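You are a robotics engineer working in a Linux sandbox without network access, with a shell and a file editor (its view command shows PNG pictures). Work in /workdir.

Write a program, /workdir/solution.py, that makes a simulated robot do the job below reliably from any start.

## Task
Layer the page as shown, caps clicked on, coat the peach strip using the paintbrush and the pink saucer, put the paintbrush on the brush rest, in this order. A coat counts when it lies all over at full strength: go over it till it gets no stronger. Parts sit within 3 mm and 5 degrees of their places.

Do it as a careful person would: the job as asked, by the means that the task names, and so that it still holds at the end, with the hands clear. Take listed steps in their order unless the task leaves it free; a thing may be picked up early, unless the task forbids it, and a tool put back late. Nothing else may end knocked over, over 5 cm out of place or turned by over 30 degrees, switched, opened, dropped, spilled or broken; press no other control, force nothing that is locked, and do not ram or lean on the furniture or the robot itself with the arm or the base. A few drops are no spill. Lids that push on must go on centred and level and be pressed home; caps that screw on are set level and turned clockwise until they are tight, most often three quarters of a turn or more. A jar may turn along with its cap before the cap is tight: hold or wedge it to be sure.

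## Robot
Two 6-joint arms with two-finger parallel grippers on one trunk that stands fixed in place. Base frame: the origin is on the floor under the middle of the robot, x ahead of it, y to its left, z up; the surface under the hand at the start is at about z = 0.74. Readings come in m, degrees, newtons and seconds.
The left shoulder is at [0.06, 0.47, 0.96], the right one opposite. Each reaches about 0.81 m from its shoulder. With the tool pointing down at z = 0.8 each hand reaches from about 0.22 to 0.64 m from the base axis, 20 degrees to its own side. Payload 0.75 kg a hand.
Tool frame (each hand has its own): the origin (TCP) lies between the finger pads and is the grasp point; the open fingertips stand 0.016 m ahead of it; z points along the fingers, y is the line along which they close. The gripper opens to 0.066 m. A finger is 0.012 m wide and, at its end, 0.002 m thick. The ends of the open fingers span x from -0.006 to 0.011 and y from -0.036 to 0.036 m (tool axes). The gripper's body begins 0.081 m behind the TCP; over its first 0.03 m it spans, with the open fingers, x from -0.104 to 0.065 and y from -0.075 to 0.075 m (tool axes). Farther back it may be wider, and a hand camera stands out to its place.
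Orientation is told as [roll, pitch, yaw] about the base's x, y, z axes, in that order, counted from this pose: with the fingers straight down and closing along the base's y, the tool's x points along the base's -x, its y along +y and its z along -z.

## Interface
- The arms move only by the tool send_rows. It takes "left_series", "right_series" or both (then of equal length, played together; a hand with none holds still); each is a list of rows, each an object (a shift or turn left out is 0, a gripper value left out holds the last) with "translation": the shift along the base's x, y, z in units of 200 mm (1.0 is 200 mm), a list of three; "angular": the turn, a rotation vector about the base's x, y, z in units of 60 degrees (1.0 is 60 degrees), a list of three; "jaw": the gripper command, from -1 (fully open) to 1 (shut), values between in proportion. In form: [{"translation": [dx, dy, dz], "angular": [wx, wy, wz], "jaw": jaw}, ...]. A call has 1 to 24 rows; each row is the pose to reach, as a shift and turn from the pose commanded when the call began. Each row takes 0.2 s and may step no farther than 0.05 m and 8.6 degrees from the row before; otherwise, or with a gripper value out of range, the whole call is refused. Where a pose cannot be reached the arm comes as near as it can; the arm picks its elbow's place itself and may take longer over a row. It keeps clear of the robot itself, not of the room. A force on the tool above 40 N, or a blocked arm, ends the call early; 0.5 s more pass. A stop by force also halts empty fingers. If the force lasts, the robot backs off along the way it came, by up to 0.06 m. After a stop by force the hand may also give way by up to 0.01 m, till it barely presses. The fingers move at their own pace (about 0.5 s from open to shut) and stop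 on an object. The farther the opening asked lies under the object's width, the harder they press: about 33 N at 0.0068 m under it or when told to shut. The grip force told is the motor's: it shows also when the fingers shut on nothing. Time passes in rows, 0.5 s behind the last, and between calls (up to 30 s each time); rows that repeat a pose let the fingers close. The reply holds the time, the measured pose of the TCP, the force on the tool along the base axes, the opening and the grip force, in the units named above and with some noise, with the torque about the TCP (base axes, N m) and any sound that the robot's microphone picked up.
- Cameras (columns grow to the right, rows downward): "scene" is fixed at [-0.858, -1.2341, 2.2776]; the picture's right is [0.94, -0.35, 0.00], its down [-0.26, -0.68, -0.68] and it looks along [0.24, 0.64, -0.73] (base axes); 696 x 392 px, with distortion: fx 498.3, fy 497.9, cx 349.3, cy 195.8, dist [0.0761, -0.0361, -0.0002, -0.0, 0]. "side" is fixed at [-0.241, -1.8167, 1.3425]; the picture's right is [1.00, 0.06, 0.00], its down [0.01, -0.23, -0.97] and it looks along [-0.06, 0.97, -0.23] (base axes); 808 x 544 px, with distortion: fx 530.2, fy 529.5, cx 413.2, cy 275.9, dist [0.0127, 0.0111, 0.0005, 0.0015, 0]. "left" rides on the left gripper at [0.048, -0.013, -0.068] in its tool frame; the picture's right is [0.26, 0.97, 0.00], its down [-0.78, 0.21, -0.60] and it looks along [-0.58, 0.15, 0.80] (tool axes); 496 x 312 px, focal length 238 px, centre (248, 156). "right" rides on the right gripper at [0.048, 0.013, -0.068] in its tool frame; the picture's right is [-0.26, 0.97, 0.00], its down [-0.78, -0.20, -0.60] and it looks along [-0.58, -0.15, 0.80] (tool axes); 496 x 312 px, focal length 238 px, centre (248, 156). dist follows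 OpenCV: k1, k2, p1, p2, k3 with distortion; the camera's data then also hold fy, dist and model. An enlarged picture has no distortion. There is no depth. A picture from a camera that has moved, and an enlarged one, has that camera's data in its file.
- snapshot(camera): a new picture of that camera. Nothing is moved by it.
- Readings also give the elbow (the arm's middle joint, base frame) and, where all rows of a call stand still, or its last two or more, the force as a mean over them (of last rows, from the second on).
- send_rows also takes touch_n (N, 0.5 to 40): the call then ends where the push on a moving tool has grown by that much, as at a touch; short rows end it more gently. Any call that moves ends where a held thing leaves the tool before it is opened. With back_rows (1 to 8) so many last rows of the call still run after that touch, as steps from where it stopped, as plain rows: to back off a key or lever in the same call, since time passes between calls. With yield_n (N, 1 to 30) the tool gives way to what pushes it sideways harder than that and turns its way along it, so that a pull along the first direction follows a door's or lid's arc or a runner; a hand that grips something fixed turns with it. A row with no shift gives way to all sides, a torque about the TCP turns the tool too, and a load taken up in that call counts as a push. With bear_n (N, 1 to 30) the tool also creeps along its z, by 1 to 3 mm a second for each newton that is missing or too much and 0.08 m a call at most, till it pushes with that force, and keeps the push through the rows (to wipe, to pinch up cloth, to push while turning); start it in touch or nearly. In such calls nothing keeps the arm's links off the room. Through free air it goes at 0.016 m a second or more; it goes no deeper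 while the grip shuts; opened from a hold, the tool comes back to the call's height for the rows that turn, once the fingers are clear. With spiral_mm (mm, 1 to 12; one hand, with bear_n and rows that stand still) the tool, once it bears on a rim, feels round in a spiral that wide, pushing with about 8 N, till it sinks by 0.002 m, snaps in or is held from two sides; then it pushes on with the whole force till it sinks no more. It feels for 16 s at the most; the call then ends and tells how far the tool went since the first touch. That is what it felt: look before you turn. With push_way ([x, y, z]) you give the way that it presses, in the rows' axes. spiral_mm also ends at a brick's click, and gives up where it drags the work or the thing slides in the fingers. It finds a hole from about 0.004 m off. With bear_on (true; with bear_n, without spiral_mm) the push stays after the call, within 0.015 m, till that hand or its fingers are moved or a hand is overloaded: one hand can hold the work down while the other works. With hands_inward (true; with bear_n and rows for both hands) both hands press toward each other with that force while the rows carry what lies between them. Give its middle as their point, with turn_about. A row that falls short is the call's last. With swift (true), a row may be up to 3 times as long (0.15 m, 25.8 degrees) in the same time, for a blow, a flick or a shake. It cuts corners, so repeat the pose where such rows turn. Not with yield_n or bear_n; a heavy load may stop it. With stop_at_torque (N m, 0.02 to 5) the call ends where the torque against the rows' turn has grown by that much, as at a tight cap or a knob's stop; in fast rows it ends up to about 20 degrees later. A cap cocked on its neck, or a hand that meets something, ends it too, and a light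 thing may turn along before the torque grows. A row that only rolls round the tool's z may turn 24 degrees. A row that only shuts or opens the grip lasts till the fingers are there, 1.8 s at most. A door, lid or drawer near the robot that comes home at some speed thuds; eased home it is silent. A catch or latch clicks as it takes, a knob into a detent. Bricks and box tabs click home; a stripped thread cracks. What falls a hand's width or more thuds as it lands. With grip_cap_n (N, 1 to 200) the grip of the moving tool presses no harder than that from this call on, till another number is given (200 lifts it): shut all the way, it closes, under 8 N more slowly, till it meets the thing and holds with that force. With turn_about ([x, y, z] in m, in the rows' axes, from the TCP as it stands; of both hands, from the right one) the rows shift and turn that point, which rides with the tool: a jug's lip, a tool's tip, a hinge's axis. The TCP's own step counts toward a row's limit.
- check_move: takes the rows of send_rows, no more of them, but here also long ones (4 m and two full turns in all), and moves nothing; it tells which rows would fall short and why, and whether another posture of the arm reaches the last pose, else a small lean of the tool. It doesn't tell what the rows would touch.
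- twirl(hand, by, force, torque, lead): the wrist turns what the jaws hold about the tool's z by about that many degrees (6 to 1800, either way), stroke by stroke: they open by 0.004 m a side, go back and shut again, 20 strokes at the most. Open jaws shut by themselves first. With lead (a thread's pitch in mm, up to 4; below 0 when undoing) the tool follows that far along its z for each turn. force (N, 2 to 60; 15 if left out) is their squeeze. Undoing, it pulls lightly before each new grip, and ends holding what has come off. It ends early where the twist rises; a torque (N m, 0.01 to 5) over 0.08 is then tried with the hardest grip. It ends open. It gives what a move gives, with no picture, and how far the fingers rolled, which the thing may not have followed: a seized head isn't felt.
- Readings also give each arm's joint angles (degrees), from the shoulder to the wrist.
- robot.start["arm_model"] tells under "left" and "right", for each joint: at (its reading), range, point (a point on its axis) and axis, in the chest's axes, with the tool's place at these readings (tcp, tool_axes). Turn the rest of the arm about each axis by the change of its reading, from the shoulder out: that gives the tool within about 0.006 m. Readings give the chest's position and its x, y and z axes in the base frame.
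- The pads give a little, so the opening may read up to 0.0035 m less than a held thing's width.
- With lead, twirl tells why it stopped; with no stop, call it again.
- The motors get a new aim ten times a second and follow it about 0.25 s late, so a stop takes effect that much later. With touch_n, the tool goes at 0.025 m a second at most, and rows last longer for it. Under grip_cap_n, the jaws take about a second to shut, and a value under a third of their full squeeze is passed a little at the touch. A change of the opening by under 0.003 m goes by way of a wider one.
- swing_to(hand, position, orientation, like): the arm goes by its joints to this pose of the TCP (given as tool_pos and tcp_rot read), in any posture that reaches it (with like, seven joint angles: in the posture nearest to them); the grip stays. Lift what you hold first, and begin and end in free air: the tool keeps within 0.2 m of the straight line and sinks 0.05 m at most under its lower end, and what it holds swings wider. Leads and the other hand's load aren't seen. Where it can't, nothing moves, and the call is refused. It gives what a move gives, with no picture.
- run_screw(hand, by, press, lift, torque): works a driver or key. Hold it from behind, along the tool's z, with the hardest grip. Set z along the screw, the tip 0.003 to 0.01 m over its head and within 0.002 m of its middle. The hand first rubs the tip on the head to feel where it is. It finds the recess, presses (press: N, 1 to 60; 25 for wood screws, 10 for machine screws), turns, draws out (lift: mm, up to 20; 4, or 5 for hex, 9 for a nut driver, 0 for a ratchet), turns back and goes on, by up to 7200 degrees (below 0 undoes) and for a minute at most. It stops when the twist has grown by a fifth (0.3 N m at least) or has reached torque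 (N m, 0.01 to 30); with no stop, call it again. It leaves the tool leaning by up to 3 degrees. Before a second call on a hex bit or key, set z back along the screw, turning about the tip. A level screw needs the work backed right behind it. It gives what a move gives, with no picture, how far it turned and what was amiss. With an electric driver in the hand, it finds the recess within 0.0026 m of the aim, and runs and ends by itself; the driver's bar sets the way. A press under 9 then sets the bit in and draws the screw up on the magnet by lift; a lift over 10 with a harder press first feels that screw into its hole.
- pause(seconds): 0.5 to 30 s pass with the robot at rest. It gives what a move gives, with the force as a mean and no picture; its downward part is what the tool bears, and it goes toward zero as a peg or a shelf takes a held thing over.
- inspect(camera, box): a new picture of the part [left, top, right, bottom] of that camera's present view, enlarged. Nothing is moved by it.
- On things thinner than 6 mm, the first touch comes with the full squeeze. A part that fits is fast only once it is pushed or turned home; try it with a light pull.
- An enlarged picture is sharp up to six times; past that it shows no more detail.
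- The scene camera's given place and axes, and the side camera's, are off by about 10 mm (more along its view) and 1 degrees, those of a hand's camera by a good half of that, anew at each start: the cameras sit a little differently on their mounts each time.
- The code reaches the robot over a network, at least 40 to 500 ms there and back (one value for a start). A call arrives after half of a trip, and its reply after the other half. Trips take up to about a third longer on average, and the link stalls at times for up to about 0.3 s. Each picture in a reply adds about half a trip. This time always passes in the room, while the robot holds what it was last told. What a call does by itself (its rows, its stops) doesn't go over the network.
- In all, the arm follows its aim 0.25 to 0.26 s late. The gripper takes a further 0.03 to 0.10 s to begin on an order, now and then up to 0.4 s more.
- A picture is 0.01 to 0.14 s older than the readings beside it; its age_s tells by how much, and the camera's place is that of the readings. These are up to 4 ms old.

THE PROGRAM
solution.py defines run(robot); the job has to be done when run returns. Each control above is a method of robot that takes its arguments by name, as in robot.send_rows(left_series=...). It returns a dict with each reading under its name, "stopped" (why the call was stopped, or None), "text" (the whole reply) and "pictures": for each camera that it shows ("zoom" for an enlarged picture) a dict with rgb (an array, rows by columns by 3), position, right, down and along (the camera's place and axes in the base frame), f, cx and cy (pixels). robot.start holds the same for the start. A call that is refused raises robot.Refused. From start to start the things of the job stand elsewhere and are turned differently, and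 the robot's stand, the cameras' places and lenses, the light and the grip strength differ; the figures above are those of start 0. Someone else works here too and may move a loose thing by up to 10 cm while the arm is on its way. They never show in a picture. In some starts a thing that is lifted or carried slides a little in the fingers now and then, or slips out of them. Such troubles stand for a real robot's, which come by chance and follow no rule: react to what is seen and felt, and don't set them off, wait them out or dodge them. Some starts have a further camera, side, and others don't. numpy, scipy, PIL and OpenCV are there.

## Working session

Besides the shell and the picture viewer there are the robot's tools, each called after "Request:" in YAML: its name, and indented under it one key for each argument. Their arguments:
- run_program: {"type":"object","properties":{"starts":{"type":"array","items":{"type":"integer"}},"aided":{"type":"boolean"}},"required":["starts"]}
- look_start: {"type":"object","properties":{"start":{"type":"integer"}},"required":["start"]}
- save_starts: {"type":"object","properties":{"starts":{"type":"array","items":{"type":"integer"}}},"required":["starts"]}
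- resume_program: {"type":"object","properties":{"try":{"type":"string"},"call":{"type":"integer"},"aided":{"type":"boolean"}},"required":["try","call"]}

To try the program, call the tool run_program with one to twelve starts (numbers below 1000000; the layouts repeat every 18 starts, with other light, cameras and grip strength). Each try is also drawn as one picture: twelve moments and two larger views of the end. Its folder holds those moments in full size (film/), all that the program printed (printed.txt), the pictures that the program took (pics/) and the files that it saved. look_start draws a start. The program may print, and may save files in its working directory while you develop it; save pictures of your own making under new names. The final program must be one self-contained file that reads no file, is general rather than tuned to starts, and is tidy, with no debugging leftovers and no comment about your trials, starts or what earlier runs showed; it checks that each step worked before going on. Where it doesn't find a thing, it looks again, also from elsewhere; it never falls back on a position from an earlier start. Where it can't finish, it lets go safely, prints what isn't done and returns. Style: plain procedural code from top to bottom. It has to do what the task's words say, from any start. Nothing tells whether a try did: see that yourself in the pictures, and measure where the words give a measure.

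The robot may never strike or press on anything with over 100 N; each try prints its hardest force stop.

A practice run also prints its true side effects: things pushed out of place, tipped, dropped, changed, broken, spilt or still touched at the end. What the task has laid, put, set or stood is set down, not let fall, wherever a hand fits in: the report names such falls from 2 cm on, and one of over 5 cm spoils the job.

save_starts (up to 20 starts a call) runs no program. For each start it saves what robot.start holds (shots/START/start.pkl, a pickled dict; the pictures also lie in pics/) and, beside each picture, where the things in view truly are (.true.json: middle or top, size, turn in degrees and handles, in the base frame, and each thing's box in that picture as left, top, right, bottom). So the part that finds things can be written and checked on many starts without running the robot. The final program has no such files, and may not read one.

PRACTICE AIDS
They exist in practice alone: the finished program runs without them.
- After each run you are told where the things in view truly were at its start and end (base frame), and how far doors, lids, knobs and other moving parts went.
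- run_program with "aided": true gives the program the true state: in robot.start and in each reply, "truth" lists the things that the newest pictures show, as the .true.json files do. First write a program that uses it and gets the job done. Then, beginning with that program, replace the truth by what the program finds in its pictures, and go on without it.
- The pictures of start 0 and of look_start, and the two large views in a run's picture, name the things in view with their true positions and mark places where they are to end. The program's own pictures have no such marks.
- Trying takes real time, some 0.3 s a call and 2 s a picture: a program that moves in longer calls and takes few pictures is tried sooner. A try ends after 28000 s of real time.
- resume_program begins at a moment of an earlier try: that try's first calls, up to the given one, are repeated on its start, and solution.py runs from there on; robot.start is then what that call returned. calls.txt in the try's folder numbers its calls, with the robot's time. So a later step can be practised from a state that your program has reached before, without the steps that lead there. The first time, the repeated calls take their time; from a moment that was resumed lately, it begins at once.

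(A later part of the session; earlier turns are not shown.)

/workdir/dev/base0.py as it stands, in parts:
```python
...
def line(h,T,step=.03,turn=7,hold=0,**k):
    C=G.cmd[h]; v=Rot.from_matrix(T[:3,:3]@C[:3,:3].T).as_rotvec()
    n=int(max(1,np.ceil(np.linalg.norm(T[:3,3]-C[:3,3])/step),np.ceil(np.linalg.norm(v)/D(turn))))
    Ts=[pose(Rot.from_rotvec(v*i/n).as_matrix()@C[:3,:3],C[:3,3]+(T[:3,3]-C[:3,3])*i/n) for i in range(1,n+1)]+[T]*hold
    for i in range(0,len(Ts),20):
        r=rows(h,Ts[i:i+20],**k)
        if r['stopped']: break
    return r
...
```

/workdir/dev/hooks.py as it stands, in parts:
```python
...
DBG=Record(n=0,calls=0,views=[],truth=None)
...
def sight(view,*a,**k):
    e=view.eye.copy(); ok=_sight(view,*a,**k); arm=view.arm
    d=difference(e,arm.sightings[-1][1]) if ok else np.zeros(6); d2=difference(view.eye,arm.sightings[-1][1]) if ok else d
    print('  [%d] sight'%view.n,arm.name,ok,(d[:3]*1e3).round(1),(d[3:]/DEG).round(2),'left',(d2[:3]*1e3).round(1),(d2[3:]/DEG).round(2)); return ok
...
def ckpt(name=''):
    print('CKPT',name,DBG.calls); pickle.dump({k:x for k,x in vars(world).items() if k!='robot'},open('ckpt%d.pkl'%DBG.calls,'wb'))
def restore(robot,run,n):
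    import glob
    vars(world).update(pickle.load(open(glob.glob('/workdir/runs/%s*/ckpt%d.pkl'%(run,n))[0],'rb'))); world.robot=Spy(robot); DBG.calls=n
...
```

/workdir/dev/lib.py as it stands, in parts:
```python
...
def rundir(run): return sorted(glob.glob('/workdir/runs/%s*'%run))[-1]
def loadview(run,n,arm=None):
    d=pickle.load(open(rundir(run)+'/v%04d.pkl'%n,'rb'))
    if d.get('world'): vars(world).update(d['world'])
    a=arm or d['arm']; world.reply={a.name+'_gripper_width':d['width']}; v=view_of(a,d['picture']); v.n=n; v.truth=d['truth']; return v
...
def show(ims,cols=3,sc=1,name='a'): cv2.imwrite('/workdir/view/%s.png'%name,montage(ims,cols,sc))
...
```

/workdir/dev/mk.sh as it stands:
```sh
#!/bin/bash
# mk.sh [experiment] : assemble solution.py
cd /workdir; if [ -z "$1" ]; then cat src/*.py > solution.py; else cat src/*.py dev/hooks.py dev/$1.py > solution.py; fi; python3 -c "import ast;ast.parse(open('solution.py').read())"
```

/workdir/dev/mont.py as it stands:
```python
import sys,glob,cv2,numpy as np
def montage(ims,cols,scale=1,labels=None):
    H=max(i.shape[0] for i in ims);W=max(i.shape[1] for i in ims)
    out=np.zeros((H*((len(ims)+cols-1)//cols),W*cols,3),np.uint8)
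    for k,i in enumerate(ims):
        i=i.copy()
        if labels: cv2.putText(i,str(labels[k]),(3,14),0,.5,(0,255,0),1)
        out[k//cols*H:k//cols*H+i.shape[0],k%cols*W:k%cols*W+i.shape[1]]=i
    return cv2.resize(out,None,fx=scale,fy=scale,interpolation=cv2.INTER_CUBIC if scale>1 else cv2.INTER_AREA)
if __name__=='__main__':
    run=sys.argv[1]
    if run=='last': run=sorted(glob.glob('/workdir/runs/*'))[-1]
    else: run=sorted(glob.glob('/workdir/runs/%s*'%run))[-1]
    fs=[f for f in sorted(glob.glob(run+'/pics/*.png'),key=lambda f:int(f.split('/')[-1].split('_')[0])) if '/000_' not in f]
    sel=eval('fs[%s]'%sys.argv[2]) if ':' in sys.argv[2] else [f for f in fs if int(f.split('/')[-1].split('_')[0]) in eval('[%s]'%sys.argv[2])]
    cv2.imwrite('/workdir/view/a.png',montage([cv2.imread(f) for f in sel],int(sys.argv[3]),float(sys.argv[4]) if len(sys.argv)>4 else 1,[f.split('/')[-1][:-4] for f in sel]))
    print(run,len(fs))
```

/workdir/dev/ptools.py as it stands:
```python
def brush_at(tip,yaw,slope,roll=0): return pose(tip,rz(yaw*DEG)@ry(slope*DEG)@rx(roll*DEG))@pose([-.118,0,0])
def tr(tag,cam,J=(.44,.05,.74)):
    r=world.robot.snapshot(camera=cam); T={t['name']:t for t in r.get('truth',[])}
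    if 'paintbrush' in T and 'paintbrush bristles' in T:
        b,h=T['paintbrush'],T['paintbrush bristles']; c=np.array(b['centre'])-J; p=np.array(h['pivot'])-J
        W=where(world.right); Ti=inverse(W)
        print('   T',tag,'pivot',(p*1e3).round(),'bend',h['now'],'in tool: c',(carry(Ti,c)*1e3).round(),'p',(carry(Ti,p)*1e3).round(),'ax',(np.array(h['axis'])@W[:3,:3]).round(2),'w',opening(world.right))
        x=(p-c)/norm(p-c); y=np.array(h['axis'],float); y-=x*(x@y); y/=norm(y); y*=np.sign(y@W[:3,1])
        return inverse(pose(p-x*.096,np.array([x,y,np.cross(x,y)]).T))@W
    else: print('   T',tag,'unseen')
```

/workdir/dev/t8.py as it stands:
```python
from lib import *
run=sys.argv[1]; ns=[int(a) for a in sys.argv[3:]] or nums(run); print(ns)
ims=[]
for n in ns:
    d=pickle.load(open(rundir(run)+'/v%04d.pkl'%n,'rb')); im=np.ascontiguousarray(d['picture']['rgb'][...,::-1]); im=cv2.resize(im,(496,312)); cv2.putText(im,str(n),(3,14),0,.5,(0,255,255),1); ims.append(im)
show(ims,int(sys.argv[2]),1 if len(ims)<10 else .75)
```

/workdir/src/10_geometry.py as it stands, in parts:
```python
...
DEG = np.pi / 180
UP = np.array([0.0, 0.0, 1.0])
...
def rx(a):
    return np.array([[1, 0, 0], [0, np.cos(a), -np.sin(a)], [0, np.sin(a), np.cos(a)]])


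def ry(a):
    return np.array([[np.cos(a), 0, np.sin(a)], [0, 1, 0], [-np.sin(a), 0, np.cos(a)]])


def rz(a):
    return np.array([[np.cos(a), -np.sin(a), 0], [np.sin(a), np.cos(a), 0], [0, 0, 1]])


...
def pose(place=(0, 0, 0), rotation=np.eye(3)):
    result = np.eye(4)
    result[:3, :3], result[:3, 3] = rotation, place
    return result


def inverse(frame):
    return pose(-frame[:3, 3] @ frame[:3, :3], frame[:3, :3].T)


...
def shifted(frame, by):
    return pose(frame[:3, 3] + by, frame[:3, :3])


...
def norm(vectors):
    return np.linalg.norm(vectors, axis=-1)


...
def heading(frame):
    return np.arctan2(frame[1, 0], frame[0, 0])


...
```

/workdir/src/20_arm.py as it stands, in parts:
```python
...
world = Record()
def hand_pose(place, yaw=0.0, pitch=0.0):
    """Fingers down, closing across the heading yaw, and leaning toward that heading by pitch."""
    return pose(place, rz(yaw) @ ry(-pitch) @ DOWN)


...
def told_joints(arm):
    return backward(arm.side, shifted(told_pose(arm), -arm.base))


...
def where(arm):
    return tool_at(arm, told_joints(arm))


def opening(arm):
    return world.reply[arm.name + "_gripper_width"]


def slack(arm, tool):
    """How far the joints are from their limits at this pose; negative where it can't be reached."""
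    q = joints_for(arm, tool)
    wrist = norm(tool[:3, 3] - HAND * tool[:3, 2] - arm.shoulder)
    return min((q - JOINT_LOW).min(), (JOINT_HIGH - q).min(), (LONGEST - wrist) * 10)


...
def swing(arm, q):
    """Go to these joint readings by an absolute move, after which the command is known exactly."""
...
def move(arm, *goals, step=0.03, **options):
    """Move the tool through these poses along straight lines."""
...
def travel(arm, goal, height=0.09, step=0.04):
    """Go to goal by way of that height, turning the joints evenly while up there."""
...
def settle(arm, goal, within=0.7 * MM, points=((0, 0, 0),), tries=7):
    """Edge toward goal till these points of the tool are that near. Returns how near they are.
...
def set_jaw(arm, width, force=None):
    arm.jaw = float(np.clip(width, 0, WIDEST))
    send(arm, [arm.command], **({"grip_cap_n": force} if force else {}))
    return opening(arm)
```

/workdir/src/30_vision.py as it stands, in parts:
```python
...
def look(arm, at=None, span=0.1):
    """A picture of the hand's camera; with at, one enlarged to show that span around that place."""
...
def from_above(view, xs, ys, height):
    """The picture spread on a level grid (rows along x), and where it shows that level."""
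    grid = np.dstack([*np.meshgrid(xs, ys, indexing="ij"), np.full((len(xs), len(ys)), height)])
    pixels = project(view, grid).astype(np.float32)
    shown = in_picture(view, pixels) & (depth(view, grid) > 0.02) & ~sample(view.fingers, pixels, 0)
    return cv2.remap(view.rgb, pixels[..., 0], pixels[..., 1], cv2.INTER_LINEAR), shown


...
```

View /workdir/view/a.png

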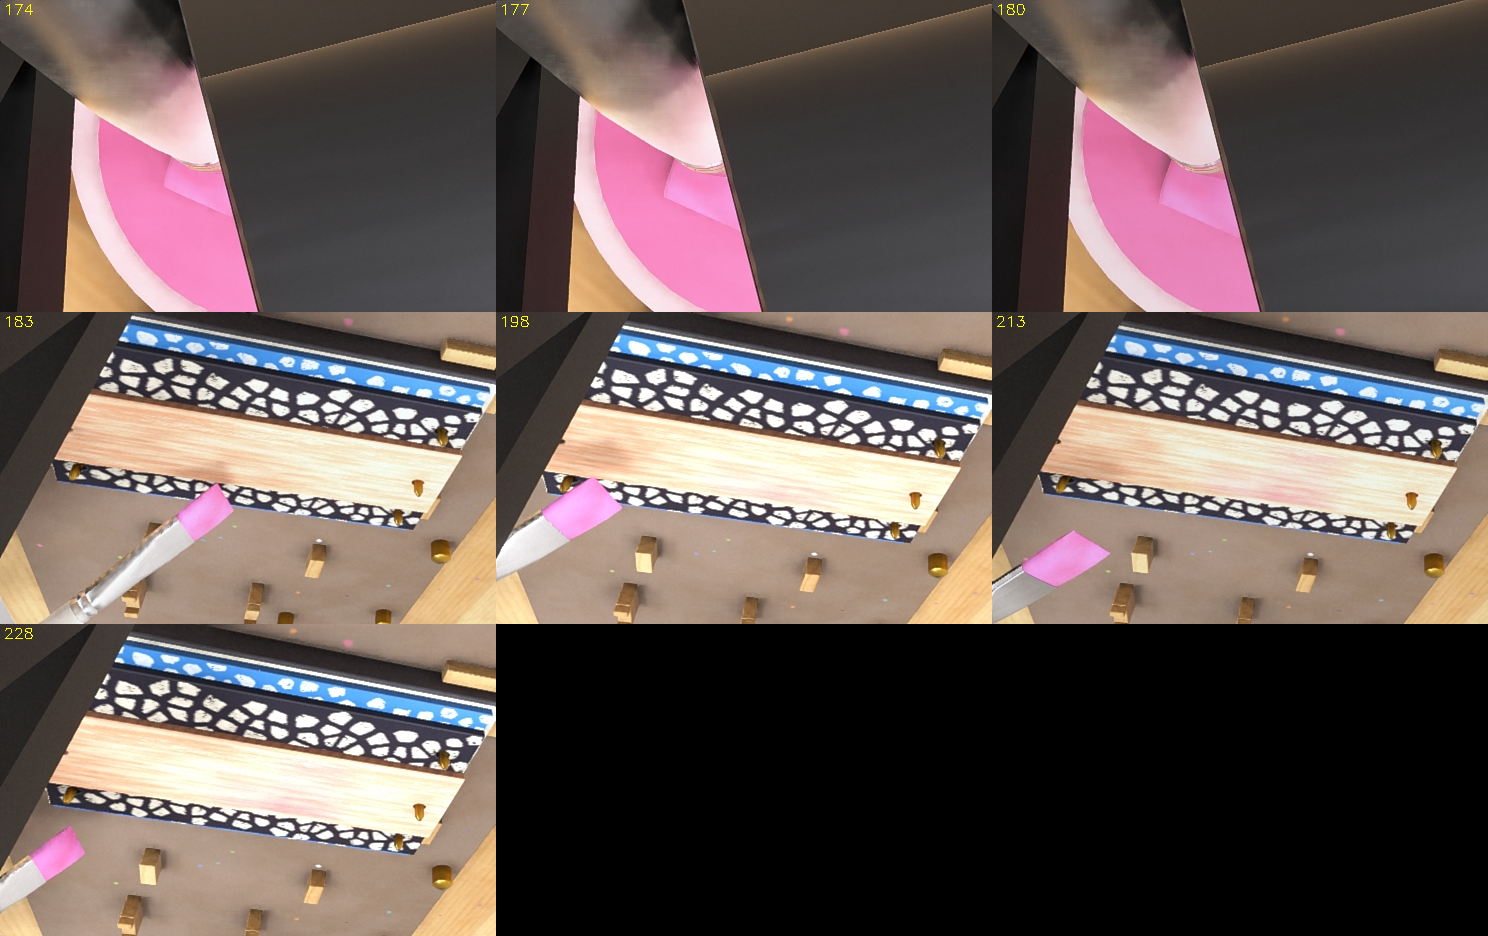

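```bash
cd /workdir; cat dev/ptools.py - > dev/x13.py <<'E'
def tb(cam='scene',J=(.44,.05,.74)):
    for cam in ('right','scene','left'):
        r=world.robot.snapshot(camera=cam); T={t['name']:t for t in r.get('truth',[])}
        if 'paintbrush' in T and 'paintbrush bristles' in T: break
    b,h=T['paintbrush'],T['paintbrush bristles']; c=np.array(b['centre'])-J; p=np.array(h['pivot'])-J
    x=(p-c)/norm(p-c); y=np.array(h['axis'],float); y-=x*(x@y); y/=norm(y); y*=np.sign(y[1])
    return pose(p-x*.096,np.array([x,y,np.cross(x,y)]).T)
def roll(B): return np.arctan2(B[2,1],B[2,2])/DEG
def run(robot):
    restore(robot,'023',115); DBG.calls=142; L,R=world.left,world.right; arm=R; arm.jaw=.03; swing(arm,told_joints(arm))
    for x,z,p in ((.015,.003,45),(.015,.007,45),(-.015,.007,45),(0,.003,45),(.025,0,45),(-.025,.008,0),(.015,.009,0),(0,.003,0),(-.015,.003,45)):
        B=tb(); r0=roll(B); B2=pose(B[:3,3],rz(heading(B)))
        G=hand_pose([x-z*np.tan(p*DEG)*0,0,z],0,p*DEG)
        travel(arm,shifted(B2@G,.03*UP),.07); move(arm,shifted(B2@G,.004*UP),step=.015); settle(arm,B2@G); set_jaw(arm,0,200); w0=opening(arm)
        if opening(arm)>.02: print('bad'); return
        move(arm,shifted(B2@G,.08*UP)); B=tb(); r1=roll(B); w1=opening(arm); G1=inverse(B)@where(arm)
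        travel(arm,pose([0,-.35,.13],rz(20*DEG)@ry(min(55,p+20)*DEG))@G,.2); travel(arm,shifted(B2@G,.08*UP),.2); B=tb(); r2=roll(B); G2=inverse(B)@where(arm)
        print((x,z,p),'w',w0,w1,opening(arm),'roll %.0f %.0f %.0f'%(r0,r1,r2),'tcp in brush',(G1[:3,3]*1e3).round(),(G2[:3,3]*1e3).round())
        G=inverse(pose(B[:3,3],B[:3,:3]@rx(-r2*DEG)))@where(arm); B3=pose([-.023,-.235,.031])
        move(arm,shifted(B3@G,.005*UP),step=.015); settle(arm,B3@G); set_jaw(arm,.03); move(arm,shifted(B3@G,.04*UP))
E
dev/mk.sh x13
```

```text
(no output)
```

Request:
resume_program:
  try: "028_start0"
  call: 142
  aided: true

```text
start 0: the program ran to its end; ended at 477 s after 159 calls; force stops 0; side effects: none; picture: runs/032_start0/film.png
truly, at the start (base frame, m): blue strip middle [0.44, 0.275, 0.763], turned -90.0 degrees; blue strip middle [0.44, -0.1, 0.763], turned -90.0 degrees; black strip middle [0.44, 0.355, 0.763], turned -90.0 degrees; black strip middle [0.44, 0.425, 0.763], turned -90.0 degrees; peach strip middle [0.44, 0.188, 0.763], turned -90.0 degrees; post cap middle [0.461, -0.264, 0.755], turned 53.0 degrees; post cap middle [0.576, -0.062, 0.755], turned -141.0 degrees; post cap middle [0.283, 0.088, 0.747], turned 86.0 degrees; post cap middle [0.49, -0.226, 0.755], turned -106.0 degrees; post cap middle [0.407, -0.405, 0.746], turned 103.0 degrees; paintbrush middle [0.514, -0.193, 0.769], turned 171.0 degrees; pink saucer middle [0.496, -0.38, 0.753], turned 12.0 degrees; brush rest top [0.415, -0.185, 0.765], turned 90.0 degrees; paintbrush bristles middle [0.41, -0.177, 0.773], turned to 0.1 degrees (shut -45.0, open 45.0); journal with brass posts middle [0.44, 0.05, 0.765], turned -90.0 degrees; brown work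 board middle [0.44, 0.05, 0.755], turned -90.0 degrees
truly, at the end (base frame, m): blue strip middle [0.44, 0.09, 0.763], turned -90.0 degrees; blue strip middle [0.44, 0.01, 0.763], turned -90.0 degrees; black strip middle [0.441, 0.009, 0.767], turned -90.0 degrees; black strip middle [0.44, 0.09, 0.767], turned -90.0 degrees; peach strip middle [0.44, 0.049, 0.771], turned -90.0 degrees; post cap middle [0.461, -0.264, 0.755], turned 53.0 degrees; post cap middle [0.576, -0.062, 0.755], turned -141.0 degrees; post cap middle [0.569, -0.196, 0.755], turned -89.0 degrees; post cap middle [0.49, -0.226, 0.755], turned -106.0 degrees; post cap middle [0.407, -0.405, 0.746], turned 103.0 degrees; paintbrush middle [0.416, -0.185, 0.771], turned 0.0 degrees; pink saucer middle [0.496, -0.38, 0.753], turned 12.0 degrees; brush rest top [0.415, -0.185, 0.765], turned 90.0 degrees; paintbrush bristles middle [0.521, -0.185, 0.771], turned to 0.1 degrees (shut -45.0, open 45.0); journal with brass posts middle [0.44, 0.05, 0.765], turned -90.0 degrees; brown work board middle [0.44, 0.05, 0.755], turned -90.0 degrees
truly, parts that move: paintbrush bristles turns from -45 (shut) to 45 (open) degrees: 0.1 at the start, 0 to 0.1 on the way, 0.1 at the end
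(0.015, 0.003, 45) w 0.011 0.011 0.011 roll 0 -1 -1 tcp in brush [15.  0.  3.] [14. -0.  2.]
(0.015, 0.007, 45) w 0.011 0.011 0.011 roll 0 0 -0 tcp in brush [15.  0.  7.] [15.  1.  6.]
(-0.015, 0.007, 45) w 0.011 0.011 0.011 roll 0 2 3 tcp in brush [-15.   1.   7.] [-15.   0.   6.]
(0, 0.003, 45) w 0.0095 0.0095 0.0095 roll 45 47 46 tcp in brush [-0.  2.  2.] [0. 2. 2.]
(0.025, 0, 45) w 0.008 0.008 0.008 roll 45 38 38 tcp in brush [24. -2. -2.] [24. -1. -2.]
(-0.025, 0.008, 0) w 0.01 0.01 0.01 roll -0 1 1 tcp in brush [-25.  -0.   9.] [-26.  -1.   9.]
(0.015, 0.009, 0) w 0.0115 0.0115 0.0115 roll 0 -1 -1 tcp in brush [14.  0.  8.] [14.  0.  7.]
(0, 0.003, 0) w 0.0092 0.0092 0.0092 roll 0 1 1 tcp in brush [-0. -0.  2.] [-0. -0.  2.]
(-0.015, 0.003, 45) w 0.0085 0.0085 0.0085 roll 0 33 33 tcp in brush [-15.  -0.  -0.] [-15.   1.   1.]
```

```bash
cd /workdir; cat >> dev/ptools.py <<'E'
XS,YS=np.arange(-.099,.1,.002),np.arange(-.027,.028,.002)
def pink(arm):
    v=look(arm,[0,0,.033],.26); top,shown=from_above(v,XS,YS,.033); return top
def tint(top): return np.log((top[...,2]+1)/(top[...,1]+1))
E
cat dev/ptools.py - > dev/x14.py <<'E'
def run(robot):
    restore(robot,'023',115); DBG.calls=142; L,R=world.left,world.right; arm=R; arm.jaw=.03; swing(arm,told_joints(arm))
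    B2=pose([-.024,-.235,.030]); G=hand_pose([-.015,0,.009],0,45*DEG)
    travel(arm,shifted(B2@G,.03*UP)); move(arm,shifted(B2@G,.004*UP),step=.015); settle(arm,B2@G); set_jaw(arm,0,200)
    move(arm,shifted(B2@G,.08*UP)); G=tr('lifted','right')
    travel(L,hand_pose([.0,.19,.17],-90*DEG,-5*DEG)); v=look(L); sight(v); t0=pink(L); print('rgb',t0[20:80,4:-4].mean((0,1)))
    S=np.array([.056,-.43,0]); world.G=G; world.t0=t0; ckpt()
    def dip():
        travel(arm,brush_at(S+[0,0,.04],20,55)@G,.2); move(arm,brush_at(S+[0,0,.013],20,55)@G,step=.01); tr('dip','right'); world.reply=world.robot.pause(seconds=1)
        move(arm,brush_at(S+[0,0,.08],20,55)@G)
    dip()
    for k in range(6):
        T=brush_at([.03,0,.028],45,35)@G
        travel(arm,shifted(T,.02*UP),.2 if k==0 else .1); move(arm,T,step=.01); 
        if k<2: print('slack',slack(arm,T)); tr('touch','left')
        T=brush_at([-.06,0,.028],45,35)@G; move(arm,T,step=.01)
        if k<2: tr('end','left')
        move(arm,shifted(T,.03*UP),shifted(T,[0,-.1,.05])); t=tint(pink(L))-tint(t0)
        print(k,'across',(t[30:60].mean(0)[::2]*100).round().astype(int),'along',(t[:,11:17].mean(1)[::5]*100).round().astype(int))
    ckpt()
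E
dev/mk.sh x14
```

```text
(no output)
```

Request:
resume_program:
  try: "028_start0"
  call: 142
  aided: true

```text
start 0: the program ran to its end; ended at 325 s after 51 calls; force stops 0; side effects: page brush is still touched; picture: runs/033_start0/film.png
truly, at the start (base frame, m): blue strip middle [0.44, 0.275, 0.763], turned -90.0 degrees; blue strip middle [0.44, -0.1, 0.763], turned -90.0 degrees; black strip middle [0.44, 0.355, 0.763], turned -90.0 degrees; black strip middle [0.44, 0.425, 0.763], turned -90.0 degrees; peach strip middle [0.44, 0.188, 0.763], turned -90.0 degrees; post cap middle [0.461, -0.264, 0.755], turned 53.0 degrees; post cap middle [0.576, -0.062, 0.755], turned -141.0 degrees; post cap middle [0.283, 0.088, 0.747], turned 86.0 degrees; post cap middle [0.49, -0.226, 0.755], turned -106.0 degrees; post cap middle [0.407, -0.405, 0.746], turned 103.0 degrees; paintbrush middle [0.514, -0.193, 0.769], turned 171.0 degrees; pink saucer middle [0.496, -0.38, 0.753], turned 12.0 degrees; brush rest top [0.415, -0.185, 0.765], turned 90.0 degrees; paintbrush bristles middle [0.41, -0.177, 0.773], turned to 0.1 degrees (shut -45.0, open 45.0); journal with brass posts middle [0.44, 0.05, 0.765], turned -90.0 degrees; brown work board middle [0.44, 0.05, 0.755], turned -90.0 degrees
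truly, at the end (base frame, m): blue strip middle [0.44, 0.09, 0.763], turned -90.0 degrees; blue strip middle [0.44, 0.01, 0.763], turned -90.0 degrees; black strip middle [0.441, 0.009, 0.767], turned -90.0 degrees; black strip middle [0.44, 0.09, 0.767], turned -90.0 degrees; peach strip middle [0.44, 0.049, 0.771], turned -90.0 degrees; post cap middle [0.461, -0.264, 0.755], turned 53.0 degrees; post cap middle [0.576, -0.062, 0.755], turned -141.0 degrees; post cap middle [0.569, -0.196, 0.755], turned -89.0 degrees; post cap middle [0.49, -0.226, 0.755], turned -106.0 degrees; post cap middle [0.407, -0.405, 0.746], turned 103.0 degrees; paintbrush middle [0.314, -0.121, 0.888], turned 45.0 degrees; pink saucer middle [0.496, -0.38, 0.753], turned 12.0 degrees; brush rest top [0.415, -0.185, 0.765], turned 90.0 degrees; paintbrush bristles middle [0.374, -0.06, 0.828], turned to 0.1 degrees (shut -45.0, open 45.0); journal with brass posts middle [0.44, 0.05, 0.765], turned -90.0 degrees; brown work board middle [0.44, 0.05, 0.755], turned -90.0 degrees
truly, parts that move: paintbrush bristles turns from -45 (shut) to 45 (open) degrees: 0.1 at the start, -30.6 to 0.1 on the way, 0.1 at the end
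   T lifted pivot [  72. -236.  111.] bend 0.1 in tool: c [-4.  0. 17.] p [-73.  -0.  83.] ax [-0.34  0.88 -0.34] w 0.0085
  [153] sight left True [-1.3  1.8 -0.9] [0.31 0.26 0.06] left [-1.4  1.6 -0.8] [0.25 0.26 0.06]
rgb [253.5706 241.8574 211.928 ]
CKPT  154
   T dip pivot [  44. -433.   31.] bend -30.6 in tool: c [-3.  1. 16.] p [-72.   1.  84.] ax [-0.33  0.88 -0.35] w 0.0085
slack 0.3855210517360885
   T touch pivot [ 17. -13.  42.] bend -10.5 in tool: c [-3. -1. 16.] p [-73.  -0.  83.] ax [-0.33  0.88 -0.35] w 0.0085
   T end pivot [-72. -13.  41.] bend -14.5 in tool: c [-3. -0. 16.] p [-73.  -1.  83.] ax [-0.33  0.88 -0.35] w 0.0085
0 across [-4  2  2 -3 -1 -2 -1 -1 -2 -2  1  1  2 -4] along [-5 -3 -4  3  1  3  2  0  1 -2 -4 -2  2  2  0 -4 -5 -5 -3 -2]
slack 0.3855210517360885
   T touch pivot [ 16. -11.  42.] bend -11.1 in tool: c [-3.  0. 16.] p [-73.  -0.  83.] ax [-0.34  0.88 -0.35] w 0.0085
   T end pivot [-73. -12.  40.] bend -17.1 in tool: c [-4. -0. 16.] p [-73.  -0.  82.] ax [-0.33  0.88 -0.34] w 0.0085
1 across [-3  8  7  1  2  2  3  3  0  1  4  5  7 -3] along [-6 -7 -5  3  1  3  2  0  3  4  2  3  5  4  1 -4 -6 -5 -4 -2]
2 across [-2 12 11  3  5  4  5  5  2  3  7  8 10 -3] along [-5 -3 -4  4  2  4  3  1  5  7  5  7  7  5  2 -4 -5 -5 -3 -2]
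3 across [-2 13 12  2  3  1  3  4  2  4  8  9 12 -3] along [-6 -8 -4  4  2  4  4  2  7  6  3  2  1 -1 -3 -5 -5 -5 -4 -2]
4 across [-3 13 11  0  0 -1  1  1  1  3  7  9 12 -3] along [-6 -5 -4  4  2  2  0 -2  1  4  3  2  1  0 -3 -5 -5 -5 -3 -2]
5 across [-3 13 11  1  0 -1  1  1  1  3  7  9 13 -3] along [-6 -7 -4  4  2  2 -1 -3  1  4  3  2  1 -1 -3 -5 -6 -5 -4 -2]
CKPT  193
```

```bash
cd /workdir/dev; head -5 ../runs/033*/printed.txt; python3 t8.py 033 3
```

```text
   T lifted pivot [  72. -236.  111.] bend 0.1 in tool: c [-4.  0. 17.] p [-73.  -0.  83.] ax [-0.34  0.88 -0.34] w 0.0085
  [153] sight left True [-1.3  1.8 -0.9] [0.31 0.26 0.06] left [-1.4  1.6 -0.8] [0.25 0.26 0.06]
rgb [253.5706 241.8574 211.928 ]
CKPT  154
   T dip pivot [  44. -433.   31.] bend -30.6 in tool: c [-3.  1. 16.] p [-72.   1.  84.] ax [-0.33  0.88 -0.35] w 0.0085
[153, 154, 166, 173, 178, 183, 188, 193]
```

View /workdir/view/a.png

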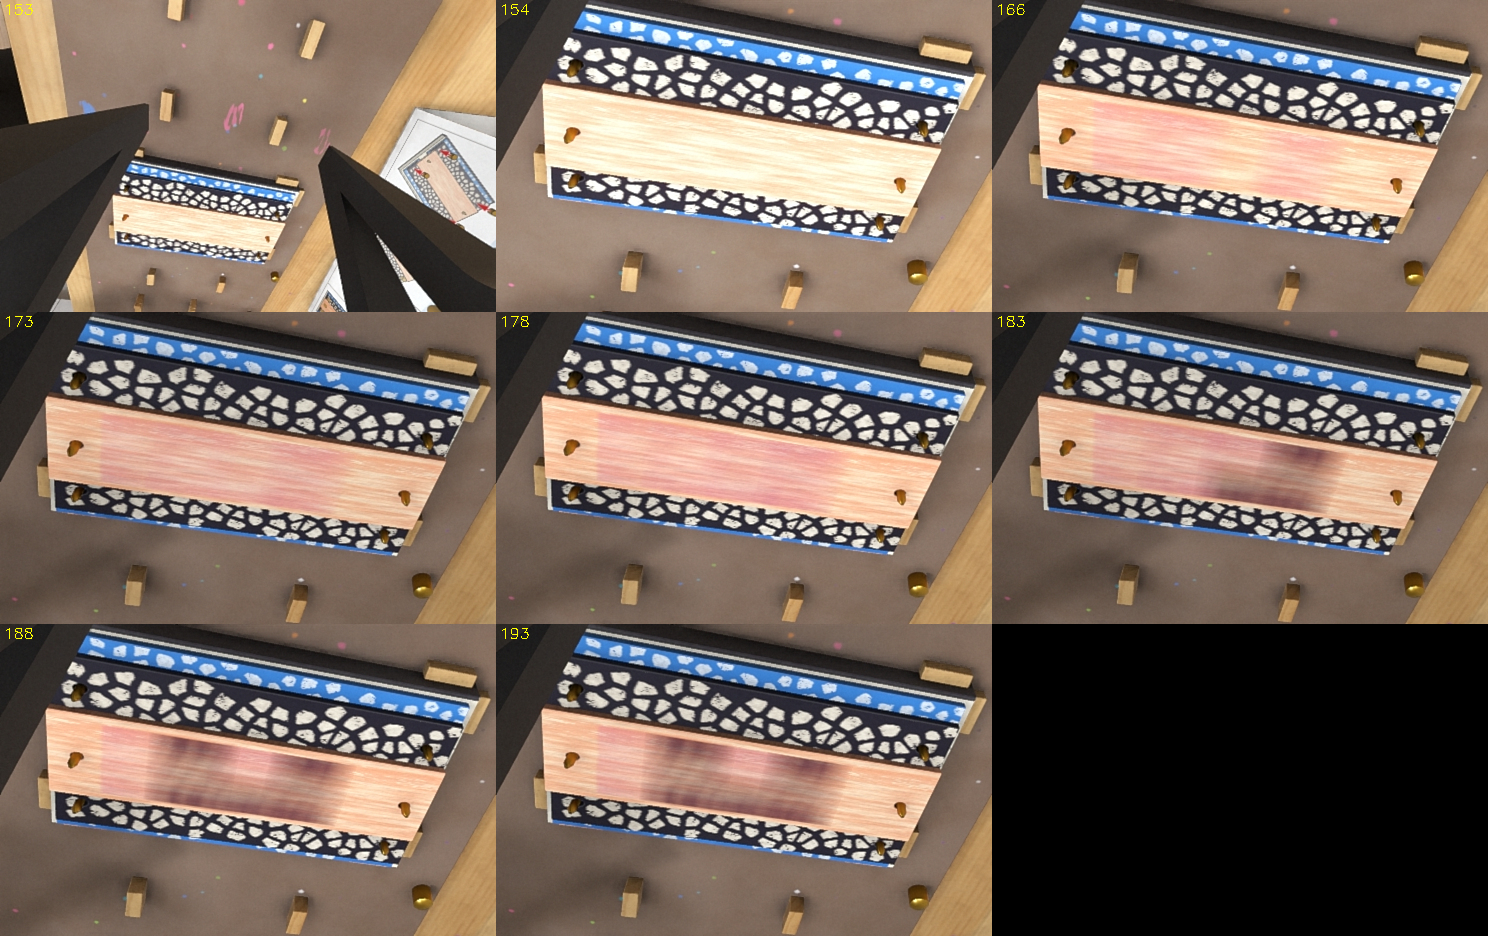

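```bash
cd /workdir/dev; cat > t9.py <<'E'
from lib import *
run=sys.argv[1]; ims=[]
for n in map(int,sys.argv[2:]):
    v=loadview(run,n); top,_=from_above(v,np.arange(-.105,.105,.0003),np.arange(-.034,.034,.0003),.033)
    im=np.ascontiguousarray(top.transpose(1,0,2)[::-1,:,::-1].clip(0,255).astype(np.uint8))
    for x in range(-100,101,20): cv2.putText(im,str(x),(int((x+105)/.3)-8,222),0,.35,(0,255,0),1); cv2.line(im,(int((x+105)/.3),205),(int((x+105)/.3),212),(0,255,0))
    cv2.putText(im,str(n),(3,14),0,.5,(0,255,255),1); ims.append(im)
show(ims,2)
E
python3 t9.py 033 166 173 178 183 188 193
```

```text
(no output)
```

View /workdir/view/a.png

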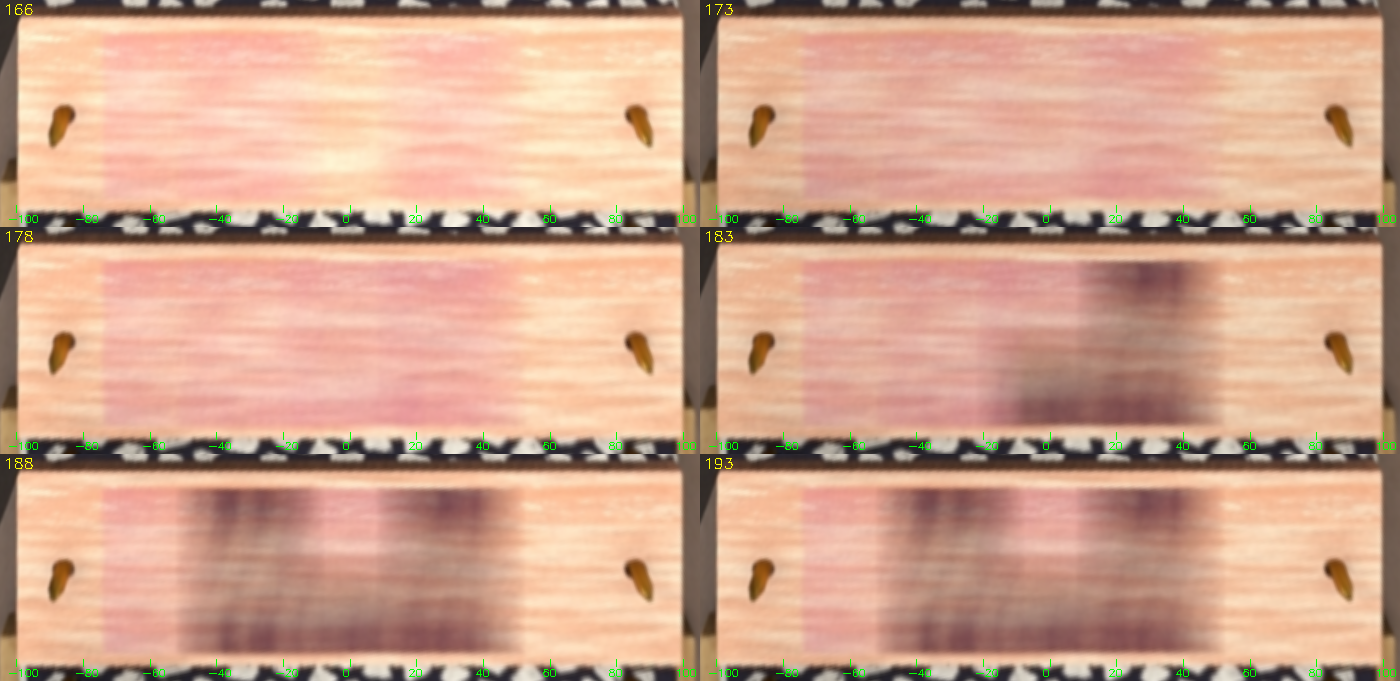

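```bash
cd /workdir; cat dev/ptools.py - > dev/x15.py <<'E'
def run(robot):
    restore(robot,'033',193); L,R=world.left,world.right; arm=R; G=world.G
    S=np.array([.056,-.43,0])
    travel(arm,brush_at([0,-.02,.06],45,35)@G,.1); look(L,[0,-.02,.06],.1)
    def dip():
        travel(arm,brush_at(S+[0,0,.04],20,55)@G,.2); move(arm,brush_at(S+[0,0,.015],20,55)@G,step=.01)
        move(arm,brush_at(S+[0,0,.08],20,55)@G)
    for r in range(3):
      dip()
      for k,y in enumerate((-.012,.012)):
        T=brush_at([.06,y,.029],45,33)@G; print('slack',slack(arm,T))
        travel(arm,shifted(T,.02*UP),.2 if k==0 else .1); move(arm,T,step=.01); 
        T=brush_at([-.062,y,.029],45,33)@G; move(arm,T,step=.01)
        move(arm,shifted(T,.03*UP),shifted(T,[0,-.1,.05])); pink(L)
    tr('end','left'); travel(arm,brush_at(S+[0,.1,.08],20,55)@G,.2); pink(L)
    travel(L,hand_pose([-.06,.03,.15],-20*DEG,-5*DEG)); sight(look(L)); pink(L)
    world.robot.inspect(camera='scene',box=[470,135,540,180]); ckpt()
E
dev/mk.sh x15
```

```text
(no output)
```

Request:
resume_program:
  try: "033_start0"
  call: 193
  aided: true

```text
start 0: the program ran to its end; ended at 429 s after 48 calls; force stops 0; side effects: page brush is still touched; picture: runs/034_start0/film.png
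truly, at the start (base frame, m): blue strip middle [0.44, 0.275, 0.763], turned -90.0 degrees; blue strip middle [0.44, -0.1, 0.763], turned -90.0 degrees; black strip middle [0.44, 0.355, 0.763], turned -90.0 degrees; black strip middle [0.44, 0.425, 0.763], turned -90.0 degrees; peach strip middle [0.44, 0.188, 0.763], turned -90.0 degrees; post cap middle [0.461, -0.264, 0.755], turned 53.0 degrees; post cap middle [0.576, -0.062, 0.755], turned -141.0 degrees; post cap middle [0.283, 0.088, 0.747], turned 86.0 degrees; post cap middle [0.49, -0.226, 0.755], turned -106.0 degrees; post cap middle [0.407, -0.405, 0.746], turned 103.0 degrees; paintbrush middle [0.514, -0.193, 0.769], turned 171.0 degrees; pink saucer middle [0.496, -0.38, 0.753], turned 12.0 degrees; brush rest top [0.415, -0.185, 0.765], turned 90.0 degrees; paintbrush bristles middle [0.41, -0.177, 0.773], turned to 0.1 degrees (shut -45.0, open 45.0); journal with brass posts middle [0.44, 0.05, 0.765], turned -90.0 degrees; brown work board middle [0.44, 0.05, 0.755], turned -90.0 degrees
truly, at the end (base frame, m): blue strip middle [0.44, 0.09, 0.763], turned -90.0 degrees; blue strip middle [0.44, 0.01, 0.763], turned -90.0 degrees; black strip middle [0.441, 0.009, 0.767], turned -90.0 degrees; black strip middle [0.44, 0.09, 0.767], turned -90.0 degrees; peach strip middle [0.44, 0.049, 0.771], turned -90.0 degrees; post cap middle [0.461, -0.264, 0.755], turned 53.0 degrees; post cap middle [0.576, -0.062, 0.755], turned -141.0 degrees; post cap middle [0.569, -0.196, 0.755], turned -89.0 degrees; post cap middle [0.283, 0.088, 0.747], turned 86.0 degrees; post cap middle [0.49, -0.226, 0.755], turned -106.0 degrees; post cap middle [0.407, -0.405, 0.746], turned 103.0 degrees; paintbrush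 middle [0.432, -0.304, 0.917], turned 21.0 degrees; pink saucer middle [0.496, -0.381, 0.753], turned 12.0 degrees; brush rest top [0.415, -0.185, 0.765], turned 90.0 degrees; paintbrush bristles middle [0.489, -0.283, 0.831], turned to 0.1 degrees (shut -45.0, open 45.0); journal with brass posts middle [0.44, 0.05, 0.765], turned -90.0 degrees
truly, parts that move: paintbrush bristles turns from -45 (shut) to 45 (open) degrees: 0.1 at the start, -30.6 to 0.1 on the way, 0.1 at the end
slack 0.3966578268971783
slack 0.315605165003804
slack 0.3966578268971783
slack 0.315605165003804
slack 0.3966578268971783
slack 0.315605165003804
   T end pivot [ -76. -101.   92.] bend 0.1 in tool: c [-3. -0. 16.] p [-73.  -0.  82.] ax [-0.33  0.88 -0.35] w 0.0085
  [239] sight left True [-0.2 -1.  -0.5] [-0.21 -0.03 -0.04] left [-0.3 -0.8 -0.3] [-0.2   0.   -0.04]
CKPT  241
```

```bash
cd /workdir/dev; N=$(ls ../runs/034*/v*.pkl | sed 's/.*v0*\([0-9]*\).pkl/\1/' | tr '\n' ' '); echo $N; python3 t9.py 034 $N
```

```text
195 203 208 216 221 229 234 237 239 240
```

View /workdir/view/a.png

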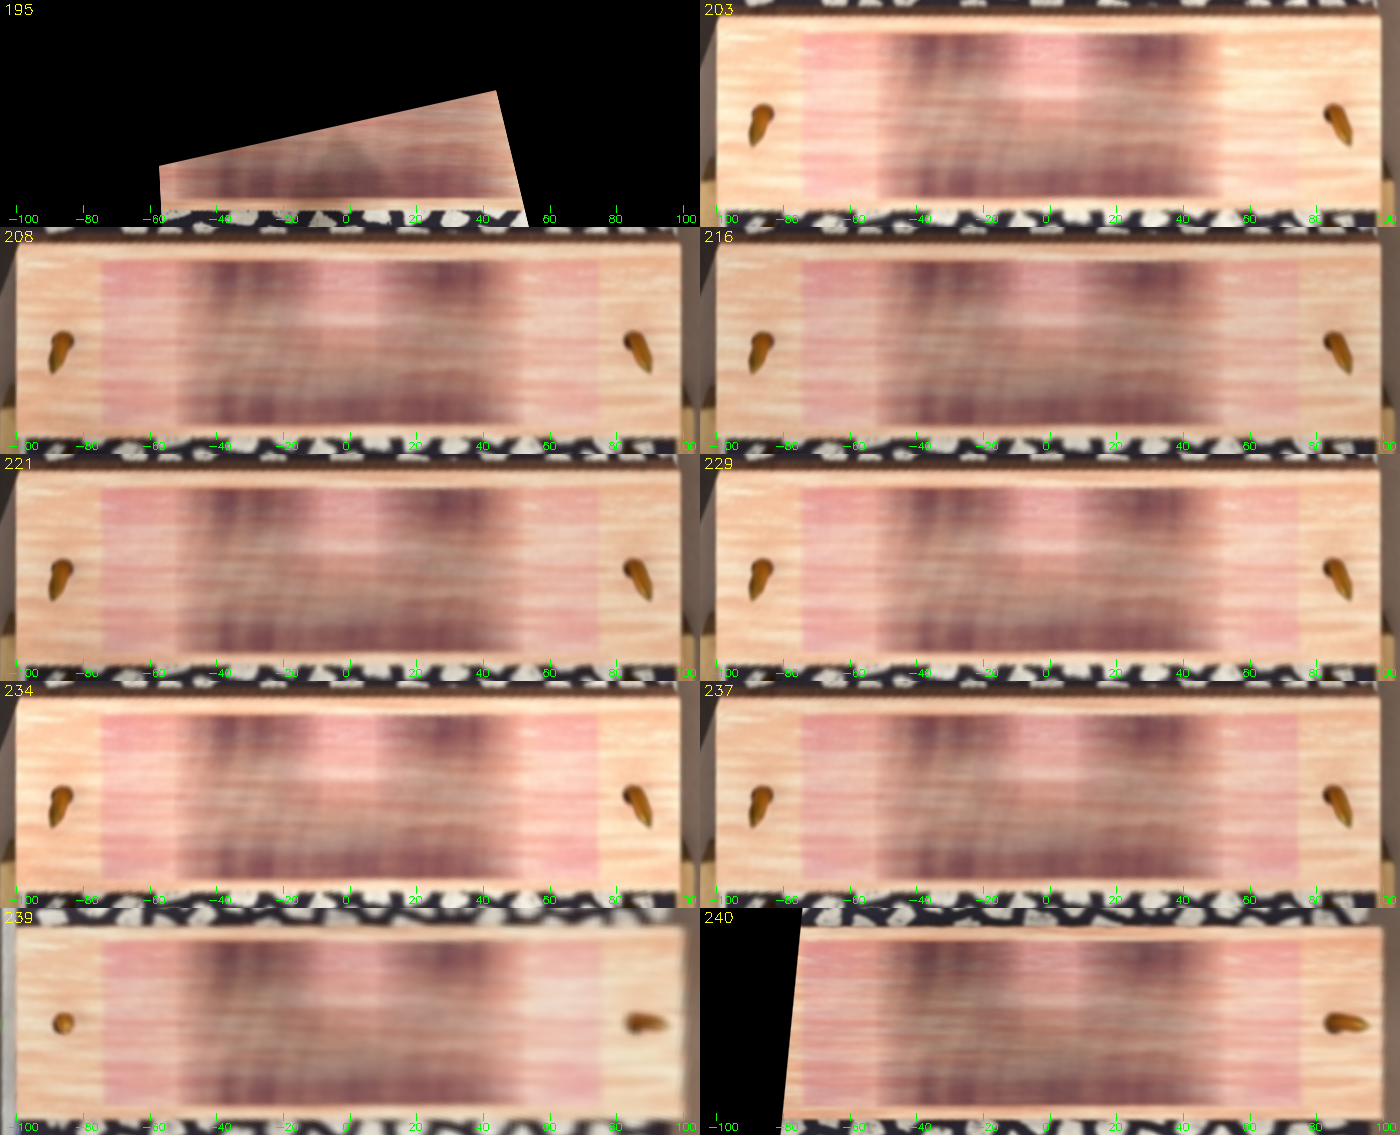

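```bash
cd /workdir/dev; python3 - <<'E'
from lib import *
d=pickle.load(open(rundir('034')+'/v0240.pkl','rb'))
for t in d['truth']:
    if 'strip' in t['name'] and 'peach' in t['name'] or 'saucer' in t['name'] or 'coat' in str(t): print(t)
E
python3 t8.py 034 2 195 240; cp ../view/a.png ../view/b.png; ls ../runs/034*/film ../runs/034*/pics | tail -22; python3 - <<'E'
import cv2,glob,numpy as np
a=cv2.imread('/workdir/view/b.png'); f=sorted(glob.glob('/workdir/runs/034*/pics/*zoom*.png'))[-1]; print(f); b=cv2.imread(f); b=cv2.resize(b,(int(b.shape[1]*a.shape[0]/b.shape[0]),a.shape[0]))
cv2.imwrite('/workdir/view/a.png',np.hstack([a,b]))
E
```

```text
{'name': 'peach strip', 'centre': [0.44, 0.049, 0.771], 'size': [0.058, 0.2, 0.004], 'yaw': -90.0, 'tilt': 0, 'foot_top_z': [0.769, 0.773]}
{'name': 'pink saucer', 'centre': [0.496, -0.381, 0.753], 'size': [0.08, 0.08, 0.013], 'yaw': 12.0, 'tilt': 13, 'foot_top_z': [0.736, 0.77]}
[195, 240]
244_zoom.json
244_zoom.png
249_zoom.json
249_zoom.png
258_zoom.json
258_zoom.png
264_zoom.json
264_zoom.png
273_zoom.json
273_zoom.png
278_zoom.json
278_zoom.png
279_left.json
279_left.png
281_zoom.json
281_zoom.png
283_left.json
283_left.png
284_zoom.json
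284_zoom.png
286_zoom.json
286_zoom.png
/workdir/runs/034_start0/pics/286_zoom.png
```

View /workdir/view/a.png

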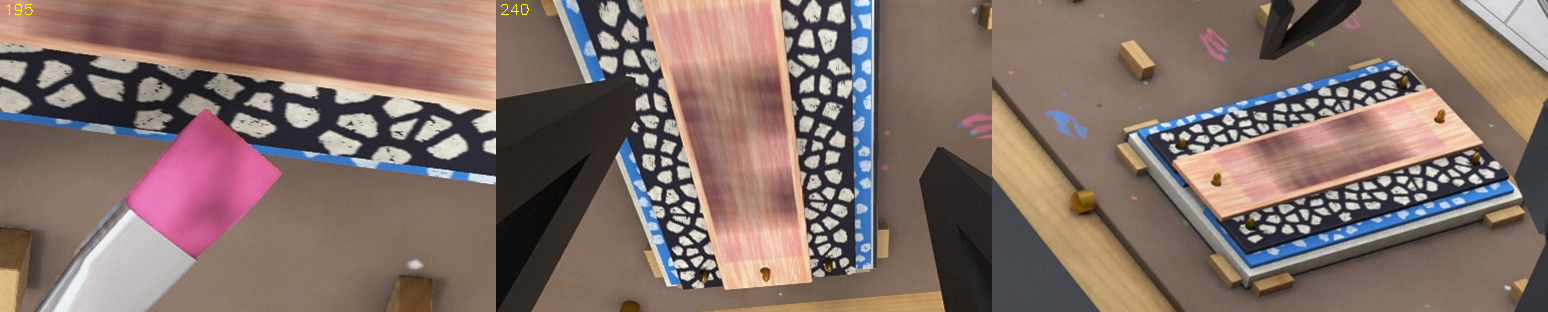

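```bash
cd /workdir; cat dev/ptools.py - > dev/x16.py <<'E'
def run(robot):
    restore(robot,'034',241); L,R=world.left,world.right; arm=R; G=world.G
    S=np.array([.056,-.43,0])
    travel(L,hand_pose([.0,.19,.17],-90*DEG,-5*DEG)); v=look(L); sight(v)
    def dip():
        travel(arm,brush_at(S+[0,0,.04],20,55)@G,.2); move(arm,brush_at(S+[0,0,.013],20,55)@G,step=.01); tr('dip','right'); world.reply=world.robot.pause(seconds=1)
        move(arm,brush_at(S+[0,0,.08],20,55)@G)
    for k,y in enumerate((0,0,0,0,0,0)):
        if k in (2,4): dip()
        T=brush_at([.06,y,.026],45,35)@G
        travel(arm,shifted(T,.02*UP),.2 if k%2==0 else .1); move(arm,T,step=.01)
        if k%2==0: tr('a','left')
        T=brush_at([0,y,.026],45,35)@G; move(arm,T,step=.01)
        if k%2==0: tr('b','left')
        T=brush_at([-.062,y,.026],45,35)@G; move(arm,T,step=.01)
        if k%2==0: tr('c','left')
        move(arm,shifted(T,.03*UP),shifted(T,[0,-.1,.05])); pink(L)
    ckpt()
E
dev/mk.sh x16
```

```text
(no output)
```

Request:
resume_program:
  try: "034_start0"
  call: 283
  aided: true

```text
refused: call: 1 to 241 in that try
```

```bash
cd /workdir/dev; tail -3 ../runs/034*/calls.txt; tail -1 ../runs/033*/calls.txt
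```

```text
239 427.9 s snapshot
240 428.3 s inspect
241 428.7 s inspect
193 325.1 s inspect
```

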